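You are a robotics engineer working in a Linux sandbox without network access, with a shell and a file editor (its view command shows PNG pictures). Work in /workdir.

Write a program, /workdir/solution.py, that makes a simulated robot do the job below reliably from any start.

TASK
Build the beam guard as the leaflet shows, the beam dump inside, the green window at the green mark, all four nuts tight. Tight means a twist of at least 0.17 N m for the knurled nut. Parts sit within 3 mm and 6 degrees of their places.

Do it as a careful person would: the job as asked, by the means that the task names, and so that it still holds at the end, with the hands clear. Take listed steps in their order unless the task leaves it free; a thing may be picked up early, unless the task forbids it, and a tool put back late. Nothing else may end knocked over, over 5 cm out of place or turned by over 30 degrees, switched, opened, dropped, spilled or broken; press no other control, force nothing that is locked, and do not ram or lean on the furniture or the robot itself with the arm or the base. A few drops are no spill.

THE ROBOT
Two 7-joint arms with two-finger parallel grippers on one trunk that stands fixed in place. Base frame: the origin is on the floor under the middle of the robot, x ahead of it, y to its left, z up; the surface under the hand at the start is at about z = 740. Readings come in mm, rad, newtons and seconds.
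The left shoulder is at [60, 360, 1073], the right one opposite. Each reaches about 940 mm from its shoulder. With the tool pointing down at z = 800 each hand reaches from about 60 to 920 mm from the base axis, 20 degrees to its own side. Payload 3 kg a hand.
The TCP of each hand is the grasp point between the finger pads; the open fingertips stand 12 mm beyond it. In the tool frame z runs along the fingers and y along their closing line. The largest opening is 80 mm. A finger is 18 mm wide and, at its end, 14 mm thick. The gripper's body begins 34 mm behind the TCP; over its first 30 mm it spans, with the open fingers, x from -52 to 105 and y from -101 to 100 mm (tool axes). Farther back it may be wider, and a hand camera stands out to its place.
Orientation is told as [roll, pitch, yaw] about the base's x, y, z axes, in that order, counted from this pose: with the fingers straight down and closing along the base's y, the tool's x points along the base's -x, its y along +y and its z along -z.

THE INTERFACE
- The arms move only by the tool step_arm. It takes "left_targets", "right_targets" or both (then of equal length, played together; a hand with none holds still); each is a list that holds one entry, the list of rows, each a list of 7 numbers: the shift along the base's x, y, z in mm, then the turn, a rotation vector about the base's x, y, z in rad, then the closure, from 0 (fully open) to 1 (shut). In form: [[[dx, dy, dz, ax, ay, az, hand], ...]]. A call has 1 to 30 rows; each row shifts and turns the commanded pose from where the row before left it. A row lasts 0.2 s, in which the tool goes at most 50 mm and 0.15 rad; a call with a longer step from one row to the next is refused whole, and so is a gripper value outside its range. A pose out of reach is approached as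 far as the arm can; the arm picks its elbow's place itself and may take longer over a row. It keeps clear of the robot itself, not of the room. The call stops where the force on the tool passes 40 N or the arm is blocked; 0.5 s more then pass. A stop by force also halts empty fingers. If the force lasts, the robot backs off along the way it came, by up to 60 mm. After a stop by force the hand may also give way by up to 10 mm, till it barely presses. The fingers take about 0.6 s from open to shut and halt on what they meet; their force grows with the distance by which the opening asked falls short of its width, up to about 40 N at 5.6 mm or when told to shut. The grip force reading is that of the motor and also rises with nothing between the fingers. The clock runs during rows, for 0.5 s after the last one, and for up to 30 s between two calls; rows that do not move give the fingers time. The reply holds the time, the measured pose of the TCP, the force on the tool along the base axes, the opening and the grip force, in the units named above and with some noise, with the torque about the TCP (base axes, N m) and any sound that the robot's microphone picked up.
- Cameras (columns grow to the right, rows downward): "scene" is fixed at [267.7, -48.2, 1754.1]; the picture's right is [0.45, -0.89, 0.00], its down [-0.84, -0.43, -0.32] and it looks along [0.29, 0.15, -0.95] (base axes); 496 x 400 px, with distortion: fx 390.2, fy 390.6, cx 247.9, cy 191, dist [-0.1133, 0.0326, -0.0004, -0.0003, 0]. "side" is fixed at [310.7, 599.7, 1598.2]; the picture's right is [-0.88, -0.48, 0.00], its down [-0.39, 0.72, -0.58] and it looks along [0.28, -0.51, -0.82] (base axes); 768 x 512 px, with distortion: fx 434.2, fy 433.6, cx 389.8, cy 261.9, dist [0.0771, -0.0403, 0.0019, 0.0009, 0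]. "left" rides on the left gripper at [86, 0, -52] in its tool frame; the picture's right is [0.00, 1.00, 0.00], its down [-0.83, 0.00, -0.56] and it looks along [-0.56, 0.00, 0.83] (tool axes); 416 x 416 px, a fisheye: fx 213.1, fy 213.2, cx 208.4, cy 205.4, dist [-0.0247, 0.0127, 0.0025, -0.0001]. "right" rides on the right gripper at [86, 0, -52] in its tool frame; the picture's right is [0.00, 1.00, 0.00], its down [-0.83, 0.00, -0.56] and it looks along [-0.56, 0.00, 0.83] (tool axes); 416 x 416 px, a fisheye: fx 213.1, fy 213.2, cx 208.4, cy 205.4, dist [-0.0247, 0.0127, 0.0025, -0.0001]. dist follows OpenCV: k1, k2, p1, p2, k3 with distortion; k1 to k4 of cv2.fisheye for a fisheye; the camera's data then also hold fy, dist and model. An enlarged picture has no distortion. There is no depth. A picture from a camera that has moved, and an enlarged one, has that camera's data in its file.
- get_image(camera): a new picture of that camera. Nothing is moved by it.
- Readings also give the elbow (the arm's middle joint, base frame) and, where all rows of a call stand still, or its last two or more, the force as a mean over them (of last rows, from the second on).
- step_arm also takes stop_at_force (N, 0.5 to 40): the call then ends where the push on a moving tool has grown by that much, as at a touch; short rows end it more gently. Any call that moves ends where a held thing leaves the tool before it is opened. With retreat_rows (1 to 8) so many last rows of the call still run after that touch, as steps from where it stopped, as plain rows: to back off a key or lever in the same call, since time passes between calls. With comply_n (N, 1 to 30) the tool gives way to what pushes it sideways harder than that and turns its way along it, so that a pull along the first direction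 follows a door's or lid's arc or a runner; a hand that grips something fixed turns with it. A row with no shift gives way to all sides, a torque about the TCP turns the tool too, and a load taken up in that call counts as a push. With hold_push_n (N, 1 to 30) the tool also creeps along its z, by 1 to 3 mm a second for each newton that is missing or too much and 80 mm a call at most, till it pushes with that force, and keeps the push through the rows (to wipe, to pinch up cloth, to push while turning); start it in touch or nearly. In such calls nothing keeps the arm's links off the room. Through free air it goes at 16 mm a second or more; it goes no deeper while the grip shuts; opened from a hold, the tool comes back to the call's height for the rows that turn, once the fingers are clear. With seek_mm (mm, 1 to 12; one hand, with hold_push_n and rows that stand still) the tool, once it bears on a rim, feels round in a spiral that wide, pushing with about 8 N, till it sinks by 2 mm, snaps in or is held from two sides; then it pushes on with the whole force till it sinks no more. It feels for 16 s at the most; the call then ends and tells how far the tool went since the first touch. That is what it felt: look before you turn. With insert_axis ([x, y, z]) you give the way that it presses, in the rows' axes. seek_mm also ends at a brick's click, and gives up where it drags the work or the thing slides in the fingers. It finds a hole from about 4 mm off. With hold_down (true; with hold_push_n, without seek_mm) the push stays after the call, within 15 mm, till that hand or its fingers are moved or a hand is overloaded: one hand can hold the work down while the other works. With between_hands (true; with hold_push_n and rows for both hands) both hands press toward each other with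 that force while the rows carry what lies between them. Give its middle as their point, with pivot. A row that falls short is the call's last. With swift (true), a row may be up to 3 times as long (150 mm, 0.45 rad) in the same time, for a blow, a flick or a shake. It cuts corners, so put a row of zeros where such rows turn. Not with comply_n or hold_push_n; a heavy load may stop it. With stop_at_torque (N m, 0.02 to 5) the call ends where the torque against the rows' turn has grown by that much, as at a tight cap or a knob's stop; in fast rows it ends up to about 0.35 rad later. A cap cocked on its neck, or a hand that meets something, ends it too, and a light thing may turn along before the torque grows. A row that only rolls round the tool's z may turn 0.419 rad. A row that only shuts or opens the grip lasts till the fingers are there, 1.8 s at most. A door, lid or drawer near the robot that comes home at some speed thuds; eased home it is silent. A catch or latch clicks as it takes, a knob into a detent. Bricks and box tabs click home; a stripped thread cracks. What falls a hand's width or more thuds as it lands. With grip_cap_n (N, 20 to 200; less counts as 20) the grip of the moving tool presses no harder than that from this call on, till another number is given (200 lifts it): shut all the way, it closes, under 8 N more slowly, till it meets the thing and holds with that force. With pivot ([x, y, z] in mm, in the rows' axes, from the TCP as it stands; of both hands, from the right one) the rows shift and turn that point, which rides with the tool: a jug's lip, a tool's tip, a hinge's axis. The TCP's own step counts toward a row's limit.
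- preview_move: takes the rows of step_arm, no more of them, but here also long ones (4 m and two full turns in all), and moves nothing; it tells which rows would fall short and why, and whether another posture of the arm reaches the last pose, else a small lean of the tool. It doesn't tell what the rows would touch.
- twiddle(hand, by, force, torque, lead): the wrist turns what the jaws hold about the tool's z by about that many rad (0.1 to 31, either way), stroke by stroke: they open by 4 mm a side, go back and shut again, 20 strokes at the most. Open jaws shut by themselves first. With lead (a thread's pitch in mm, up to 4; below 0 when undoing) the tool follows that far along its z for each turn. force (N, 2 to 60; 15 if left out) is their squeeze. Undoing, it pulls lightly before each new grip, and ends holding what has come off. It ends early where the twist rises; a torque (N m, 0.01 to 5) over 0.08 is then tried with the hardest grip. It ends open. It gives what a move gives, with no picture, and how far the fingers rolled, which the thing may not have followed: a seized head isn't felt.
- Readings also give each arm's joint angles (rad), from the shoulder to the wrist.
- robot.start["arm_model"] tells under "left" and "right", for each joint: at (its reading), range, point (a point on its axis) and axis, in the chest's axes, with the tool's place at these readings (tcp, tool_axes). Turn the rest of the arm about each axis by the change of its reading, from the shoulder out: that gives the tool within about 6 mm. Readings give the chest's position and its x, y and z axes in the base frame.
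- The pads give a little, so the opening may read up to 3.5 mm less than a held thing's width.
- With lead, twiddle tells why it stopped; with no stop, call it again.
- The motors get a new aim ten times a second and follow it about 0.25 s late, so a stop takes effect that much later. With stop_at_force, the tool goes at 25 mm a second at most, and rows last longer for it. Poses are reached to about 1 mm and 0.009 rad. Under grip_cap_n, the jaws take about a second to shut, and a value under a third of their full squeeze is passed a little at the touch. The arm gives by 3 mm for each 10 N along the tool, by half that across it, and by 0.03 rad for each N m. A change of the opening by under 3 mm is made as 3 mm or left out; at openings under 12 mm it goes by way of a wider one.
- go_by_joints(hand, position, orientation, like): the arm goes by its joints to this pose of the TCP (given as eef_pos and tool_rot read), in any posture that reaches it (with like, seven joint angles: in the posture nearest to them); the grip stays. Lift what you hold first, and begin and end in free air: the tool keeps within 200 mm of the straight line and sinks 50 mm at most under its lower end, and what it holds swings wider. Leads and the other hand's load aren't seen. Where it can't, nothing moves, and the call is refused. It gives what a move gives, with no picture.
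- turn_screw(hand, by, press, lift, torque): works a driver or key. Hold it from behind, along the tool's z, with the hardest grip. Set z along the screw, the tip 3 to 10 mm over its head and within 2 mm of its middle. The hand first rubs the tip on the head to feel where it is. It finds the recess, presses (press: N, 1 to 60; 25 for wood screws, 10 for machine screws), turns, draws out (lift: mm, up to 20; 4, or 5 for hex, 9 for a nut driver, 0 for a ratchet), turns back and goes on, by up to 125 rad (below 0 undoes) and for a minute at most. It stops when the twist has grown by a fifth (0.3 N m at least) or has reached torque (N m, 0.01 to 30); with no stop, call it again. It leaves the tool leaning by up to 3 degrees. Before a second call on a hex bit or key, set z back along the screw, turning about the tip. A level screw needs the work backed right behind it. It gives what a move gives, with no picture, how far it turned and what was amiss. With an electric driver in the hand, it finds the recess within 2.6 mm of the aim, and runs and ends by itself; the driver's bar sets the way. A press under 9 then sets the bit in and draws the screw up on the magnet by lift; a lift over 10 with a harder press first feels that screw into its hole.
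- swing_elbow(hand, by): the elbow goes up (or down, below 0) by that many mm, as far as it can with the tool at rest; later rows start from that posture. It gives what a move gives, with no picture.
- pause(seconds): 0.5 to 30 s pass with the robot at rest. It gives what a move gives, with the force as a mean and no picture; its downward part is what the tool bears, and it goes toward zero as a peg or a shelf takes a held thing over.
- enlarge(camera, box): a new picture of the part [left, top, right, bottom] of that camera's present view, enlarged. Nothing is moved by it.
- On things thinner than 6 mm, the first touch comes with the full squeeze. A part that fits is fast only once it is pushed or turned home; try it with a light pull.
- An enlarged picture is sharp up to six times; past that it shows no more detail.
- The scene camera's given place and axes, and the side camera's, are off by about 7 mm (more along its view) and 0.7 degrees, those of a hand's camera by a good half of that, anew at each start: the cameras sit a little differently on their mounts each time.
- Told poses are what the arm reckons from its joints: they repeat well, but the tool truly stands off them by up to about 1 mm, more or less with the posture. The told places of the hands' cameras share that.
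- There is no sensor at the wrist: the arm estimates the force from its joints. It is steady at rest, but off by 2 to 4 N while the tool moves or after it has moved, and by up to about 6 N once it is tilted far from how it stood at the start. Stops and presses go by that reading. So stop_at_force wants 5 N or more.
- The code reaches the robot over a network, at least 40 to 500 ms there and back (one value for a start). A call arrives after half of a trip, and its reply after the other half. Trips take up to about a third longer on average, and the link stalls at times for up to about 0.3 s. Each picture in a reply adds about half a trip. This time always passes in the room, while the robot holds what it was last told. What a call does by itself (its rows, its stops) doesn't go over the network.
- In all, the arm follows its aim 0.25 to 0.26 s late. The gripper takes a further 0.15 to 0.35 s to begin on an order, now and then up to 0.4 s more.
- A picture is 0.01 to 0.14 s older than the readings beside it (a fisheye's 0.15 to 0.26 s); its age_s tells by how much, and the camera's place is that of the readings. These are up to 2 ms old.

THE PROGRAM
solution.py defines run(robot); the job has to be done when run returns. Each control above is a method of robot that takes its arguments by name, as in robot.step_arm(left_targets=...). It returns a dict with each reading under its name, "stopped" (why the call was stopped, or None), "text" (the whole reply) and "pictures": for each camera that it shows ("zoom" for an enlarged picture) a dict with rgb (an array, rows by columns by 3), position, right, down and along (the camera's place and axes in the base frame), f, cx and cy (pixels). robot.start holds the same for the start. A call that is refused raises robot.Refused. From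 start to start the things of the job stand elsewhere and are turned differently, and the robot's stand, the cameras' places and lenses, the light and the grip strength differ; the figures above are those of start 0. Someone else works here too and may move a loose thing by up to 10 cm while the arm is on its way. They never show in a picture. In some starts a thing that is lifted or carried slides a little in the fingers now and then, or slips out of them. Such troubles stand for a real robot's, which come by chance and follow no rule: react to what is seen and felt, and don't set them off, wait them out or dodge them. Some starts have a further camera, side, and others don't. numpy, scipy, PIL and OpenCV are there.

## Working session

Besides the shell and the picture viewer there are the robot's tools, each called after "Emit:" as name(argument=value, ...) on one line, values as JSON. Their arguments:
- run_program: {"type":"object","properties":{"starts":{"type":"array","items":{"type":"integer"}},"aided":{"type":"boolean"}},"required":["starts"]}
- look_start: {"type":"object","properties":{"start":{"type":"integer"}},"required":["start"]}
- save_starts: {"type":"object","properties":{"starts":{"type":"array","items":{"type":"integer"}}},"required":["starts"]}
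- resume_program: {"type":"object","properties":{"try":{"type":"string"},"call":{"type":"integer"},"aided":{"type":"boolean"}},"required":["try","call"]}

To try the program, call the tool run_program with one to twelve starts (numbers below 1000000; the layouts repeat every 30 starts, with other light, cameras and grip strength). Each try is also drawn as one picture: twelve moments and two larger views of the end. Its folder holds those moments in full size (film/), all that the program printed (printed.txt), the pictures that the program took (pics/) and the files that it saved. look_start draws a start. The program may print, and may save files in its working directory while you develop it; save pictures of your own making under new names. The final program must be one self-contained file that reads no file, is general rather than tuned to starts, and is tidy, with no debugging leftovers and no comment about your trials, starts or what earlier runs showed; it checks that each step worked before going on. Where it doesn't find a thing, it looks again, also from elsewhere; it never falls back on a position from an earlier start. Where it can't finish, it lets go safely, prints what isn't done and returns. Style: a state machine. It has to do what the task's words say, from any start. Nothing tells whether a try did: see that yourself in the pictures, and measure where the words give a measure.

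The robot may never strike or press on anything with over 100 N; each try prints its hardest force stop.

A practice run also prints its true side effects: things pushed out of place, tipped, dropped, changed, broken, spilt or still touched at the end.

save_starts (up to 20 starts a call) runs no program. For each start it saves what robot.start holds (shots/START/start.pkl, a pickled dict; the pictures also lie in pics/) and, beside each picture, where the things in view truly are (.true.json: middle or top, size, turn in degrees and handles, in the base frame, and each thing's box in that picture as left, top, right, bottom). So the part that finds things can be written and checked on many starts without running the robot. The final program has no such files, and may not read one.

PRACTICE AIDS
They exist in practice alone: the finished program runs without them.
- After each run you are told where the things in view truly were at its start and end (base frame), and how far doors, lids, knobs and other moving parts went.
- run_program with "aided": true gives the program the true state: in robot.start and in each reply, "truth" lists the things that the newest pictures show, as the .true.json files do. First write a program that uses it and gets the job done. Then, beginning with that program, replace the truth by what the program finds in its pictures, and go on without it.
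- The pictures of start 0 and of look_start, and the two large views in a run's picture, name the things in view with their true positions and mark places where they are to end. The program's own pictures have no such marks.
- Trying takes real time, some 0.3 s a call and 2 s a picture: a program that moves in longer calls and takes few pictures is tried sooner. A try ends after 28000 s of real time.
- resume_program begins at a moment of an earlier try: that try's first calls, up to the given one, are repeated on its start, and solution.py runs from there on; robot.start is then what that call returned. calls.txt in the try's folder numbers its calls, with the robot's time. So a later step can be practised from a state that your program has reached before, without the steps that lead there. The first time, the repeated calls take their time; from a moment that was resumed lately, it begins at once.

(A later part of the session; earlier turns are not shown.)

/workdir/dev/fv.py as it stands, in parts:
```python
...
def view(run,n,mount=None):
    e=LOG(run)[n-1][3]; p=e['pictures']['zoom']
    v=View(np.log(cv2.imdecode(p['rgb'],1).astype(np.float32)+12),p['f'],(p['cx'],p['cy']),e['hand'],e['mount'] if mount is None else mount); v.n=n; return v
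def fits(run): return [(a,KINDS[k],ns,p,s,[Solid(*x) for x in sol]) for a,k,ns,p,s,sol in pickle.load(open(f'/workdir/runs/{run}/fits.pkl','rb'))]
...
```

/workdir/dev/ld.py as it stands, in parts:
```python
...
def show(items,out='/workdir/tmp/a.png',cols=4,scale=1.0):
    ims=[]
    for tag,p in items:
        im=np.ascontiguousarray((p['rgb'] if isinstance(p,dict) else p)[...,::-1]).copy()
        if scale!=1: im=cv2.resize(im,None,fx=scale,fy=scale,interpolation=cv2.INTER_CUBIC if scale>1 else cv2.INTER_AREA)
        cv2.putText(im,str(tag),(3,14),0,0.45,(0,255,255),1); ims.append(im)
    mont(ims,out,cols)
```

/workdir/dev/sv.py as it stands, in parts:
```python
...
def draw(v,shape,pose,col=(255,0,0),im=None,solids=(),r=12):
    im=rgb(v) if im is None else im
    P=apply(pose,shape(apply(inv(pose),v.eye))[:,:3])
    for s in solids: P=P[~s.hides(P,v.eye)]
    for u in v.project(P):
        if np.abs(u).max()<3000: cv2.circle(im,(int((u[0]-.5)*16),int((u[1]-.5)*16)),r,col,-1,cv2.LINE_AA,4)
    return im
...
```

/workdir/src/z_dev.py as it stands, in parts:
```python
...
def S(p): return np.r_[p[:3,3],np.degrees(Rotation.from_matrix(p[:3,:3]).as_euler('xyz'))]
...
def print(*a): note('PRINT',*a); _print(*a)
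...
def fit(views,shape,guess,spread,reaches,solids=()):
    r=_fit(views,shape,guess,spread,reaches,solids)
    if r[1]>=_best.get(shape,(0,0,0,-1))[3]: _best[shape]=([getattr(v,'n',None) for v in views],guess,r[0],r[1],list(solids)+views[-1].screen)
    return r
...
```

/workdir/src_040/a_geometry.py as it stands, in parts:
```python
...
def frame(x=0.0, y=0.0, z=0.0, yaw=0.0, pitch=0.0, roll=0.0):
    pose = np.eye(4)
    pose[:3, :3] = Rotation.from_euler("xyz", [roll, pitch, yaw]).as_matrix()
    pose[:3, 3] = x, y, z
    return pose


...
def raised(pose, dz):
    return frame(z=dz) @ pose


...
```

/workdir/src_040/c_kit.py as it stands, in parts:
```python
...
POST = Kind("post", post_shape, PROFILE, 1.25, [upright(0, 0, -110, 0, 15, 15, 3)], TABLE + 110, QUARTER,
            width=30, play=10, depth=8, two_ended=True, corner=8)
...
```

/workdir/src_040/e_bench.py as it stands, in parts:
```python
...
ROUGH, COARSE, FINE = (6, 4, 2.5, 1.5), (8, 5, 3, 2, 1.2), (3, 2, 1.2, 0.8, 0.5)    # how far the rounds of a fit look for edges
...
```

View /workdir/tmp/a.png

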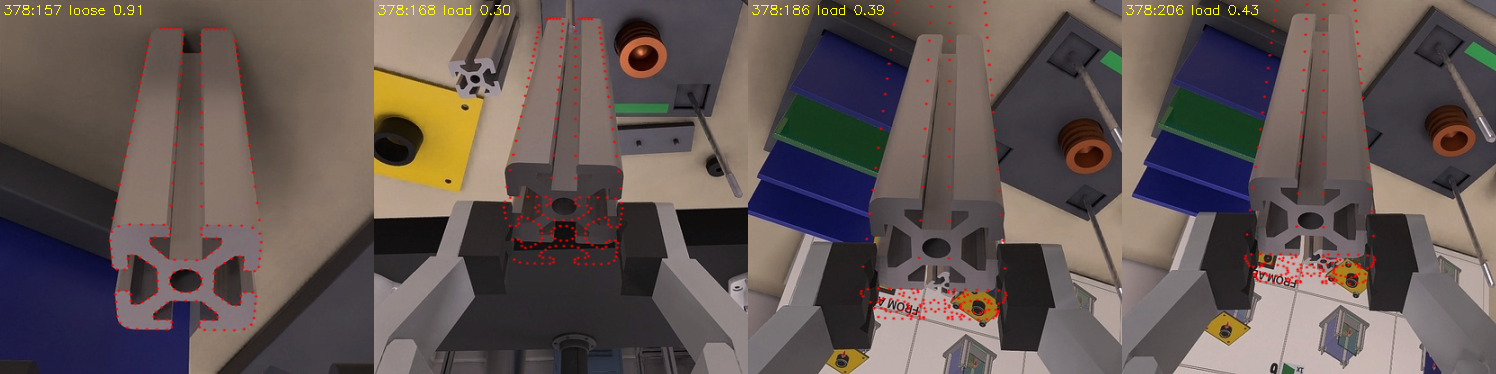

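```bash
cd /workdir/dev; cat > t82.py <<'E'
from st import *
import time, builtins
P=builtins.print
run='047_start378'
F=fits(run); out=[]
for n in (168,183,186,197,206):
    f=[f for f in F if n in f[2]][-1]; v=view(run,n); v.screen=f[5]
    hold=frame(0.38,-0.2,8); t=time.process_time(); found=[]
    for slid,aside,swing in product((0,8,16),(0,-7,7),(-0.3,-0.12,0,0.12,0.3)):
        start=raised(v.hand@frame(aside,pitch=swing)@hold,-slid)
        p,s=fit([v],POST.shape,start,(4,.5,6,.005,.1,.01),(5,*FINE)); found.append((s,slid,aside,swing,S(inv(v.hand)@p),p))
    found.sort(key=lambda x:-x[0]); P(n,f'{time.process_time()-t:.1f}s')
    for x in found[:3]: P('  ',round(x[0],2),*x[1:5])
    P('   good:',[x[1:4] for x in found if x[0]>found[0][0]-.08])
    out.append((n,draw(v,POST.shape,found[0][5],solids=f[5])))
show(out,cols=5,scale=.7)
E
python3 t82.py
```

```text
168 2.1s
   0.69 16 -7 -0.12 [-6.24 -0.08 -9.87  0.16 -4.08 -0.36]
   0.68 16 -7 0.12 [-6.13 -0.08 -9.96  0.14 -4.02 -0.35]
   0.68 16 -7 0 [-6.17 -0.09 -9.92  0.14 -4.05 -0.35]
   good: [(16, -7, -0.12), (16, -7, 0.12), (16, -7, 0), (16, 0, -0.3)]
183 1.8s
   0.73 16 -7 -0.12 [-6.33 -0.09 -9.86  0.15 -4.6  -0.34]
   0.68 16 -7 0 [-8.    0.02 -8.61  0.09 -2.72 -0.18]
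   0.64 16 0 -0.3 [ -3.34  -0.05 -12.15   0.17  -7.61  -0.2 ]
   good: [(16, -7, -0.12), (16, -7, 0)]
186 1.8s
   0.69 16 -7 -0.12 [-6.37 -0.08 -9.82  0.14 -4.68 -0.35]
   0.68 16 -7 0 [-6.29 -0.08 -9.88  0.12 -4.64 -0.34]
   0.55 16 -7 -0.3 [-5.94 -0.06 -9.75  0.17 -9.45 -0.11]
   good: [(16, -7, -0.12), (16, -7, 0)]
197 1.7s
   0.67 16 -7 0 [-6.32 -0.05 -9.69  0.13 -4.17 -0.3 ]
   0.67 16 -7 -0.12 [-6.41 -0.05 -9.63  0.16 -4.22 -0.31]
   0.54 16 -7 -0.3 [-5.62 -0.05 -9.86  0.13 -8.81 -0.09]
   good: [(16, -7, 0), (16, -7, -0.12)]
206 1.7s
   0.68 16 -7 0.12 [-6.04 -0.07 -9.18  0.1  -1.47 -0.3 ]
   0.68 16 -7 0 [-6.1  -0.07 -9.13  0.13 -1.49 -0.33]
   0.66 16 -7 -0.12 [-5.75 -0.04 -9.35  0.17 -2.41 -0.32]
   good: [(16, -7, 0.12), (16, -7, 0), (16, -7, -0.12)]
```

```bash
cd /workdir/dev; python3 - <<'E'
import numpy as np, glob, re, collections
V=collections.defaultdict(list)
for f in glob.glob('/workdir/runs/02[5-9]_*/notes.txt')+glob.glob('/workdir/runs/039_*/notes.txt')+glob.glob('/workdir/runs/04[0-7]_*/notes.txt'):
    for l in open(f):
        m=re.match(r'(\d+) \d+\s+load\s+(\w+) ([\d.]+) \[(.*?)\]',l)
        if m: V[m.group(2)].append((float(m.group(3)),f[14:26],m.group(1),np.round(list(map(float,m.group(4).split())))[[0,2,4]].astype(int).tolist()))
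for k,v in V.items():
    v.sort(); print(k,len(v),np.percentile([x[0] for x in v],[1,5,10,50]).round(2)); [print('   ',x) for x in v[:6]]
E
```

```text
dump 160 [0.6  0.64 0.68 0.77]
    (0.37, '026_start129', '141', [28, -15, 84])
    (0.6, '026_start130', '67', [0, 12, 0])
    (0.6, '029_start175', '134', [-1, 12, 0])
    (0.61, '026_start122', '130', [0, 12, 0])
    (0.61, '027_start154', '67', [0, 11, 0])
    (0.62, '041_start333', '93', [0, 11, 0])
post 642 [0.68 0.82 0.84 0.92]
    (0.3, '047_start378', '168', [0, -6, 0])
    (0.3, '047_start378', '183', [0, -6, 0])
    (0.39, '047_start378', '186', [0, 8, 0])
    (0.41, '047_start378', '197', [0, 4, 0])
    (0.43, '047_start378', '206', [0, 4, 0])
    (0.62, '025_start105', '261', [14, -1, 49])
anel 430 [0.59 0.67 0.71 0.9 ]
    (0.44, '028_start166', '442', [-25, -26, -49])
    (0.54, '044_start345', '432', [0, -9, 0])
    (0.55, '029_start166', '355', [-29, -22, -49])
    (0.58, '040_start318', '380', [0, 8, 0])
    (0.59, '028_start166', '412', [-31, -20, -49])
    (0.59, '039_start304', '280', [0, 3, 0])
ndow 139 [0.39 0.43 0.44 0.54]
    (0.36, '040_start320', '436', [-1, 5, 0])
    (0.39, '025_start110', '524', [0, 6, 0])
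    (0.4, '025_start93/', '389', [0, 7, 0])
    (0.41, '026_start140', '388', [0, 5, 0])
    (0.41, '042_start339', '355', [1, 4, 0])
    (0.42, '026_start129', '819', [0, 6, 0])
roof 138 [0.4  0.46 0.5  0.59]
    (0.38, '029_start196', '434', [0, 11, 0])
    (0.39, '042_start343', '385', [0, 10, 0])
    (0.41, '026_start132', '533', [-1, 10, 0])
    (0.43, '027_start161', '563', [-1, 11, 0])
    (0.43, '028_start168', '412', [-1, 10, 0])
    (0.44, '029_start192', '511', [0, 11, 0])
nut 777 [0.51 0.59 0.63 0.73]
    (0.36, '026_start129', '1224', [0, -3, 0])
    (0.38, '025_start101', '70', [2, -17, -86])
    (0.49, '025_start105', '726', [0, 1, 0])
    (0.49, '045_start367', '826', [-1, -1, 0])
    (0.51, '029_start222', '528', [0, 0, 0])
    (0.51, '039_start310', '519', [0, 0, 0])
```

```bash
cd /workdir; ls; wc -l src/*.py; cat mk.sh; grep -n "def sight_load" -A75 src/g_job.py
```

```text
dev
mk.sh
mont.py
pics
runs
shots
solution.py
src
src_017
src_018
src_020
src_026
src_028
src_029
src_040
start0
tmp
   123 src/a_geometry.py
   229 src/b_vision.py
   200 src/c_kit.py
   176 src/d_arm.py
   287 src/e_bench.py
   227 src/f_plan.py
   514 src/g_job.py
    48 src/w_ex.py
    20 src/x_ex.py
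    21 src/y_ex.py
    89 src/z_dev.py
  1934 total
cd /workdir/src; cat a_*.py b_*.py c_*.py d_*.py e_*.py f_*.py g_*.py $1 | sed "s/^MODE=0/MODE=${2:-0}/" > ../solution.py; python3 -c "import sys; sys.path.insert(0,'/workdir'); import solution"
136:    def sight_load(self, arm, bumped):
137-        """Measures how far the held part has slid in the fingers and, if it hangs askew or was bumped, how it has swung.
138-        A pane is seen edge on, which does not show a swing."""
139-        kind, hold = arm.load.kind, inv(self.errand.grip)
140-        view = arm.look(Thing(kind, arm.pose @ arm.load.pose).corners(), 15)
141-        view.screen = arm.solids(load=False)
142-        found, turn = [], 0.01 if kind.period else 0
143-        for slid in (0, 4, 8, 12, 16):
144-            pose, support = fit([view], kind.shape, raised(view.hand @ hold, -slid), (0.02, 0.5, 6, 0.004, 0.001, turn), FINE)
145-            found.append((pose, support - 0.003 * slid))
146-        swung = (bumped or tilt_of(hold) > 0.3) and not kind.rack
147-        for slid, swing in product((0, 8), (-0.3, -0.12, 0, 0.12, 0.3) if swung else ()):
148-            start = raised(view.hand @ frame(pitch=swing) @ hold, -slid)
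149-            pose, support = fit([view], kind.shape, start, (4, 0.5, 6, 0.005, 0.1, turn), (5, *FINE))
150-            found.append((pose, 0.72 * support))
151-        pose, support = best(found)
152-        if support < 0.6 * kind.sure:
153-            raise Setback(f"the {kind.name} does not sit in the fingers as it should")
154-        arm.load.pose = inv(view.hand) @ pose
155-
156-    def view_loose(self, errand, gap):
157-        """Looks at the errand's part from two places over it, with the fingers opened for it."""
158-        arm, points = errand.arm, errand.thing.corners()
159-        self.look_out(arm, errand.origin @ errand.grip)
160-        arm.open_to(gap)
161-        first = arm.look(points, 20)
162-        self.step_aside(arm, 70)
163-        return [first, arm.look(points, 20)]
164-
165-    def sight_loose(self, errand, views, reaches):
166-        """Measures the errand's part. Tells whether it lies as planned; if it is gone, it is to be searched for."""
167-        bench, thing, kind = self.bench, errand.thing, errand.thing.kind
168-        solids = bench.solids([thing])
169-        pose, support = measure(views, kind, thing.pose, reaches, solids)
170-        _, latest = fit(views[-1:], kind.shape, pose, spread_of(kind, 0.5, 0.5, 0, 0), reaches[-1:], solids)
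171-        if support < kind.sure + 0.14 or latest < kind.sure or not plausible(views, Thing(kind, pose), solids):
172-            print(f"The {kind.name} is not where it was seen.")
173-            bench.loose.remove(thing)
174-            bench.vain.append(thing)
175-            self.leads.append(thing)
176-            return False
177-        thing.pose, planned = pose, errand.origin
178-        errand.origin = kind.like(pose, planned)
179-        return norm((errand.origin - planned)[:3, 3]) < 5 and angle_between(errand.origin, planned) < 0.15
180-
181-    def step_aside(self, arm, distance):
182-        """Moves the hand sideways for a second angle of view, to the side with more reach."""
183-        sides = [arm.aim @ frame(0, side * distance) for side in (1, -1)]
184-        self.travel(arm, max(sides, key=lambda pose: min(arm.slack(pose), 50) - abs(pose[0, 3] - 500) / 99), distance / 2)
185-
186-    def sight_seat(self, arm, seat, guess):
187-        """Measures a part on the base from two places over it. Gives its pose on the base, or None if it is not there."""
188-        bench = self.bench
189-        if seat.kind is not ROOF:
190-            self.sight_base(arm, fitted={**bench.fitted, seat: guess})
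191-        part = Thing(seat.kind, bench.base @ guess)
192-        top = part.corners()[part.corners()[:, 2] > part.pose[2, 3] - 40]
193-        views = [arm.look(top, 15)]
194-        self.step_aside(arm, 80)
195-        views.append(arm.look(top, 15))
196-        solids, spread = solids_of(bench.guard_without(seat)), spread_of(seat.kind, 2, 6, 0, 0.04)
197-        pose, support = best(fit(views, seat.kind.shape, raised(part.pose, up), spread, FINE, solids) for up in (0, -3, 5))
198-        return inv(bench.base) @ pose if support > seat.kind.sure else None
199-
200-    # ------------------------------------------------ states
201-
202-    def survey(self):
203-        """Looks over the bench from four places, which differ each time."""
204-        bench, shots, known = self.bench, [], self.bench.loose
205-        dx, dy = 50 * np.sin(2.0 * self.surveys), 60 * np.sin(1.3 * self.surveys)
206-        self.surveys += 1
207-        for x, arm in product((436, 680), self.arms):
208-            self.look_out(arm, frame(x + dx, 215 * arm.outward + dy), TABLE + 390)
209-            shots.append((arm, arm.overview()))
210-        views = [view for _, view in shots]
211-        if not bench.leaflets:
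```

```bash
cd /workdir; cat src/a_geometry.py src/b_vision.py
```

```text
"""Builds the beam guard: dump, posts, panels, window, roof, nuts.

Lengths are in mm, angles in rad. Poses are 4 x 4 matrices with z up: a part's origin is the middle of its top, a hand's
is its TCP, with the fingers closing along y and the camera on the -x side.
"""
from dataclasses import dataclass
from enum import Enum, auto
from functools import cache
from itertools import groupby, product
from typing import Callable

import cv2
import numpy as np
from numpy.linalg import inv, norm
from scipy import fft, ndimage
from scipy.spatial.transform import Rotation

TABLE = 740.0
QUARTER = np.pi / 2


# ---------------------------------------------------------------- geometry

def frame(x=0.0, y=0.0, z=0.0, yaw=0.0, pitch=0.0, roll=0.0):
    pose = np.eye(4)
    pose[:3, :3] = Rotation.from_euler("xyz", [roll, pitch, yaw]).as_matrix()
    pose[:3, 3] = x, y, z
    return pose


def twist(step):
    pose = frame(*step[:3])
    pose[:3, :3] = Rotation.from_rotvec(step[3:]).as_matrix()
    return pose


def untwist(pose):
    return np.r_[pose[:3, 3], Rotation.from_matrix(pose[:3, :3]).as_rotvec()]


def apply(pose, points):
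    return np.asarray(points, float) @ pose[:3, :3].T + pose[:3, 3]


def raised(pose, dz):
    return frame(z=dz) @ pose


def at_height(pose, z):
    return raised(pose, z - pose[2, 3])


def backed(hand, distance):
    """The hand drawn back as steeply as is possible with a part between its fingers."""
    return frame(*distance * unit((0, 0, 1) - hand[2, 1] * hand[:3, 1])) @ hand


def yaw_of(pose):
    return np.arctan2(pose[1, 0] - pose[0, 1], pose[0, 0] + pose[1, 1])


def tilt_of(pose):
    return np.arccos(np.clip(pose[2, 2], -1, 1))


def angle_between(a, b):
    return np.arccos(np.clip(((a[..., :3, :3] * b[..., :3, :3]).sum((-1, -2)) - 1) / 2, -1, 1))


def apart(a, b):
    return norm(a[:2, 3] - b[:2, 3])


def wrap(angle, period=2 * np.pi):
    return (angle + period / 2) % period - period / 2


def unit(v):
    return v / np.maximum(norm(v, axis=-1, keepdims=True), 1e-9)


def corners(half):
    return np.array(list(product((-1, 1), repeat=3))) * np.asarray(half, float)


@dataclass
class Solid:
    """A box whose edges along z are rounded."""
    pose: np.ndarray
    half: tuple
    radius: float = 0.0

    def moved(self, pose):
        return Solid(pose @ self.pose, self.half, self.radius)

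    def distance(self, points):
        out = np.abs((points - self.pose[:3, 3]) @ self.pose[:3, :3]) - self.half
        aside = norm(np.maximum(out[..., :2] + self.radius, 0), axis=-1) - self.radius
        return np.where(out[..., 2] > 0, np.hypot(np.maximum(aside, 0), out[..., 2]), aside)

    def hides(self, points, eye):
        origin = (eye - self.pose[:3, 3]) @ self.pose[:3, :3]
        ray = (points - eye) @ self.pose[:3, :3]
        ray[np.abs(ray) < 1e-9] = 1e-9
        half = np.array(self.half) - 0.15 * self.radius * np.array([1, 1, 0])
        a, b = (-half - origin) / ray, (half - origin) / ray
        enter, leave = np.minimum(a, b).max(1), np.maximum(a, b).min(1)
        return (enter < leave) & (leave > 0) & (enter < 1 - 4 / norm(ray, axis=1))

    def skin(self, pitch=8.0):
        axes = [np.linspace(-h, h, int(2 * h / pitch) + 2) for h in self.half]
        points = np.stack(np.meshgrid(*axes), -1).reshape(-1, 3)
        points = points[(np.abs(points) >= np.array(self.half) - 1e-6).any(1)]
        core = np.clip(points[:, :2], self.radius - np.array(self.half[:2]), np.array(self.half[:2]) - self.radius)
        out = points[:, :2] - core
        points[:, :2] = core + unit(out) * np.minimum(norm(out, axis=1, keepdims=True), self.radius)
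        return apply(self.pose, points)


def upright(x, y, low, high, hx, hy, radius=0.0):
    return Solid(frame(x, y, (low + high) / 2), (hx, hy, (high - low) / 2), radius)


# ---------------------------------------------------------------- edge models
# An edge model has one row for each point: place, direction, and the tone of colour that grows to its left.

ANY = np.zeros(3)
LIGHT = np.ones(3) / 3
DARK = -LIGHT
RED = np.array([1.0, -0.5, -0.5])
GREEN = np.array([-0.5, 1.0, -0.5])
BLUE = np.array([-0.5, -0.5, 1.0])
YELLOW = -BLUE


def line(a, b, tone, pitch=3.0):
    a, b = np.array(a, float), np.array(b, float)
    n = max(1, round(norm(b - a) / pitch))
    along = (np.arange(n)[:, None] + 0.5) / n
    return np.hstack([a + along * (b - a), np.tile(np.r_[unit(b - a), tone], (n, 1))])


def polygon(xy, z, tone, pitch=3.0):
    return np.vstack([line([*xy[i - 1], z], [*xy[i], z], tone, pitch) for i in range(len(xy))])


def rectangle(x, y, hx, hy):
    return [(x - hx, y - hy), (x + hx, y - hy), (x + hx, y + hy), (x - hx, y + hy)]


def circle(x, y, z, r, tone, n=36):
    a = (np.arange(n) + 0.5) * 2 * np.pi / n
    c, s = np.cos(a), np.sin(a)
    return np.column_stack([x + r * c, y + r * s, z + 0 * a, -s, c, 0 * a, np.tile(tone, (n, 1))])


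def flanks(x, y, low, high, r, eye, tone, pitch=3.0):
    d = eye[:2] - (x, y)
    toward, aside = np.arctan2(d[1], d[0]), np.arccos(r / max(norm(d), r))
    right, left = ((x + r * np.cos(toward + s * aside), y + r * np.sin(toward + s * aside)) for s in (1, -1))
    return np.vstack([line([*right, low], [*right, high], tone, pitch), line([*left, high], [*left, low], tone, pitch)])


def block(half, top, eye, tone, pitch, creases=False):
    """The outline of a box as the eye sees it, and on request the edges within that outline."""
    half, middle = np.array(half, float), np.array([0, 0, top - half[2]])
    faces = [sign * axis for axis in np.eye(3) for sign in (1, -1)]
    shown = [(eye - middle) @ face > half @ np.abs(face) for face in faces]
    edges = [np.empty((0, 9))]
    for (i, face), (j, other) in product(enumerate(faces), repeat=2):
        if shown[i] and face @ other == 0 and (not shown[j] or (creases and i < j)):
            at, along = middle + (face + other) * half, np.cross(face, other) * (half - 0.7)
            spacing = min(pitch, norm(along) / (5 if creases else 2))
            edges.append(line(at - along, at + along, ANY if shown[j] else tone, spacing))
    return np.vstack(edges)


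def drum(r, low, high, eye, tone, n=48):
    """The outline of a cylinder as the eye sees it."""
    edges = [flanks(0, 0, low + 1, high - 1, r, eye, tone, 2)] if norm(eye[:2]) > r + 0.3 * abs(eye[2]) else []
    for z, up in ((high, 1), (low, -1)):
        rim = circle(0, 0, z, r, tone, n)
        wall = ((eye - rim[:, :3])[:, :2] * rim[:, :2]).sum(1) > 0
        cap = (eye[2] - z) * up > 0
        rim[:, 3:6] *= up if cap else -up
        edges.append(rim[wall != cap])
    return np.vstack(edges)


def moved(pose, edges):
    return np.hstack([apply(pose, edges[:, :3]), edges[:, 3:6] @ pose[:3, :3].T, edges[:, 6:]])


# ---------------------------------------------------------------- pictures

MOUNT = frame(-86.4, 0, 52.0, QUARTER) @ frame(roll=np.pi - np.arcsin(0.5627))


class View:
    """An undistorted picture, in the logarithm of its colours, from a hand's camera."""

    def __init__(self, log, f, centre, hand, mount):
        self.log, self.f, self.centre, self.hand = log, f, np.array(centre), hand
        self.pose = hand @ mount
        self.screen = []     # the solids of the hand that were in the way

    @property
    def eye(self):
        return self.pose[:3, 3]

    def project(self, points):
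        q = (points - self.eye) @ self.pose[:3, :3]
        return q[..., :2] / np.maximum(q[..., 2:], 1e-3) * self.f + self.centre

    def shows(self, points):
        at = self.project(points)
        return np.minimum(at, self.log.shape[1::-1] - at).min(-1) > 3

    def sample(self, points, blur=0.0):
        grid = np.clip(self.project(points) - 0.5, -9, 9999).astype(np.float32).reshape(len(points), -1, 2)
        log = cv2.GaussianBlur(self.log, (0, 0), blur) if blur > 0.6 else self.log
        return cv2.remap(log, grid, None, cv2.INTER_LINEAR, borderMode=cv2.BORDER_REPLICATE).reshape(points.shape)


def stitch(tiles, mount):
    """Joins overlapping views that were taken from one place."""
    f = tiles[0].f
    low = np.min([-tile.centre / tile.f for tile in tiles], 0)
    high = np.max([(tile.log.shape[1::-1] - tile.centre) / tile.f for tile in tiles], 0)
    rays = np.stack(np.meshgrid(*(np.arange(a + 0.5 / f, b, 1 / f) for a, b in zip(low, high))), -1)
    total, weights = 0, 0
    for tile in tiles:
        at = (rays * tile.f + tile.centre).astype(np.float32)
        weight = np.maximum(np.minimum(at, tile.log.shape[1::-1] - at).min(-1, keepdims=True), 1e-6)
        total += weight * cv2.remap(tile.log, at - 0.5, None, cv2.INTER_LINEAR, borderMode=cv2.BORDER_REPLICATE)
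        weights += weight
    return View((total / weights).astype(np.float32), f, -low * f, tiles[0].hand, mount)


def match_edges(view, shape, pose, reach, solids):
    """For each visible point of the shape: where it is, which way is across, how far off the nearest edge in the picture
    lies, how clear that edge is, and the size of a pixel there."""
    edges = moved(pose, shape(apply(inv(pose), view.eye)))
    edges = edges[view.shows(edges[:, :3])]
    for solid in [*solids, *view.screen]:
        edges = edges[~solid.hides(edges[:, :3], view.eye)]
    if len(edges) == 0:
        return np.empty((0, 9))
    points, along, tone = edges[:, :3], edges[:, 3:6], edges[:, 6:]
    ray = points - view.eye
    side = unit(np.cross(along, ray))
    pixel = (ray @ view.pose[:3, 2]) ** 2 / norm(ray, axis=1) / view.f
    half = np.maximum(reach, 2.5 * pixel)
    n = int(np.clip(np.ceil(np.median(half / pixel) / 0.8), 4, 24))
    across = (np.arange(-n - 3, n + 4) * (half / n)[:, None])[:, :, None, None] * side[:, None, None]
    ahead = (np.arange(-2, 3) * np.maximum(pixel, 0.2)[:, None])[:, None, :, None] * unit(np.cross(ray, side))[:, None, None]
    profile = view.sample(points[:, None, None] + across + ahead).mean(2)
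    slope = (2 * (profile[:, 3:-1] - profile[:, 1:-3]) + profile[:, 4:] - profile[:, :-4]) / 3
    rise = np.where(tone.any(1)[:, None], (slope * tone[:, None]).sum(2), norm(slope, axis=2) / 1.7)
    peaks = np.where((rise[:, 1:-1] >= rise[:, :-2]) & (rise[:, 1:-1] > rise[:, 2:]), rise[:, 1:-1], -1)
    i, k = np.arange(len(edges)), np.argmax(peaks * np.exp(-0.7 * (np.arange(-n, n + 1) / n) ** 2), 1)
    a, b, c = rise[i, k], rise[i, k + 1], rise[i, k + 2]
    offset = (k - n + np.clip(0.5 * (a - c) / np.minimum(a - 2 * b + c, -1e-9), -0.5, 0.5)) * half / n
    return np.column_stack([points, side, offset, np.clip(peaks[i, k] / 0.06 - 0.5, 0, 1), pixel])


def leverage(matches, pose):
    """How far each matched point moves across its edge for a small step of the pose."""
    normal = matches[:, 3:6] @ pose[:3, :3]
    return np.hstack([normal, np.cross(apply(inv(pose), matches[:, :3]), normal)])


def solve(jacobian, matches, reach, error, spread):
    """A robust step toward the edges, held back by a prior, and the share of the points that then lie on an edge."""
    offset, weight, pixel = matches[:, 6:].T
    scale, firm = np.maximum(reach / 3, 0.7 * pixel), 1 / np.maximum(spread, 1e-7) ** 2
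    step = np.zeros(len(spread))
    for soft in (4, 2, 1, 1, 1):
        w = weight / (1 + ((jacobian @ step - offset) / (soft * scale)) ** 2) ** 2 / (3 * scale) ** 2
        step = np.linalg.solve(jacobian.T @ (w[:, None] * jacobian) + np.diag(firm), jacobian.T @ (w * offset) - firm * error)
    return step, np.mean(weight * (np.abs(jacobian @ step - offset) < np.maximum(max(0.4, reach / 3), pixel)))


def fit(views, shape, guess, spread, reaches, solids=()):
    """The pose near the guess at which the shape lies on the pictures' edges, and its support from 0 to 1."""
    pose, support = guess, 0.0
    for reach in reaches:
        matches = np.vstack([match_edges(view, shape, pose, reach, solids) for view in views])
        if len(matches) < 20:
            return guess, 0.0
        step, support = solve(leverage(matches, pose), matches, reach, untwist(inv(guess) @ pose), np.array(spread))
        pose = pose @ twist(step)
    return pose, support


def best(fits):
    return max(fits, key=lambda pair: pair[1])


def fit_mount(views, shape, pose):
    """Finds where the camera sits on its hand from views of one level thing. Gives that, the thing's pose and the support."""
    error, spread = np.eye(4), np.array([50, 50, 0, 0, 0, 1, 3, 3, 3, 0.006, 0.006, 0.006])
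    for reach in (10, 8, 5, 3, 1.5, 1, 0.7):
        for view in views:
            view.pose = view.hand @ MOUNT @ error
        matches = [match_edges(view, shape, pose, reach, ()) for view in views]
        jacobian = np.vstack([np.hstack([leverage(m, pose), -leverage(m, view.pose)]) for m, view in zip(matches, views)])
        step, support = solve(jacobian, np.vstack(matches), reach, np.r_[np.zeros(6), untwist(error)], spread)
        pose, error = pose @ twist(step[:6]), error @ twist(step[6:])
    return MOUNT @ error, pose, support


def level_grid(area, z, cell):
    x, y = np.meshgrid(np.arange(area[0], area[2], cell), np.arange(area[1], area[3], cell), indexing="ij")
    return np.stack([x, y, np.full_like(x, z)], -1)


def scan(view, edges, kind, area, count):
    """The places and turns in the area at which a flat edge model best matches the view, the best first."""
    z, radius, cell = np.median(edges[:, 2]), norm(edges[:, :2], axis=1).max(), kind.cell
    grid = level_grid(np.array(area) + radius * np.array([-1, -1, 1, 1]), z, cell)
    colour, shown = view.sample(grid, 0.4 * cell * view.f / (view.eye[2] - z)), view.shows(grid)
    if kind.paint is not None:
        painted = ((colour - np.median(colour[shown], 0)) @ kind.paint > 0.25).astype(np.uint8)
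        shown &= cv2.dilate(painted, np.ones((5, 5))) > 0
    slope = (cv2.Sobel(colour, -1, 0, 1) + 1j * cv2.Sobel(colour, -1, 1, 0)) * shown[..., None] / 4
    size, layers = [fft.next_fast_len(n) for n in shown.shape], []
    for tone in np.unique(edges[:, 6:], axis=0):
        power = 1 if tone.any() else 2
        field = slope @ tone if tone.any() else (slope ** 2).mean(2)
        field /= np.maximum(np.abs(field), 0.12 ** power)
        layers.append((edges[(edges[:, 6:] == tone).all(1)], power, fft.fft2(field.astype(np.complex64), size)))
    yaws = np.linspace(0, kind.period, max(1, round(kind.period * radius / cell / 2)), endpoint=False)
    top, top_yaw = np.zeros(size), np.zeros(size)
    for yaw in yaws:
        spectrum = 0
        for part, power, field in layers:
            at = (part[:, 0] + 1j * part[:, 1]) * np.exp(1j * yaw) / cell
            stamp = np.zeros(size, np.complex64)
            np.add.at(stamp, (np.round(at.real).astype(int), np.round(at.imag).astype(int)),
                      (1j * (part[:, 3] + 1j * part[:, 4]) * np.exp(1j * yaw)) ** power)
            spectrum = spectrum + field * fft.fft2(stamp).conj()
        score = fft.ifft2(spectrum).real / len(edges)
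        top_yaw[score > top] = yaw
        top = np.maximum(top, score)
    rim = int(radius / cell)
    top, top_yaw, grid = (a[rim:len(shown) - rim, rim:shown.shape[1] - rim] for a in (top, top_yaw, grid))
    peaks = np.argwhere((top > 0.2) & (top == cv2.dilate(np.ascontiguousarray(top), np.ones((11, 11)))))
    peaks = sorted(map(tuple, peaks), key=lambda peak: -top[peak])[:count]
    return [(frame(*grid[peak][:2], 0, top_yaw[peak]), top[peak]) for peak in peaks]
```

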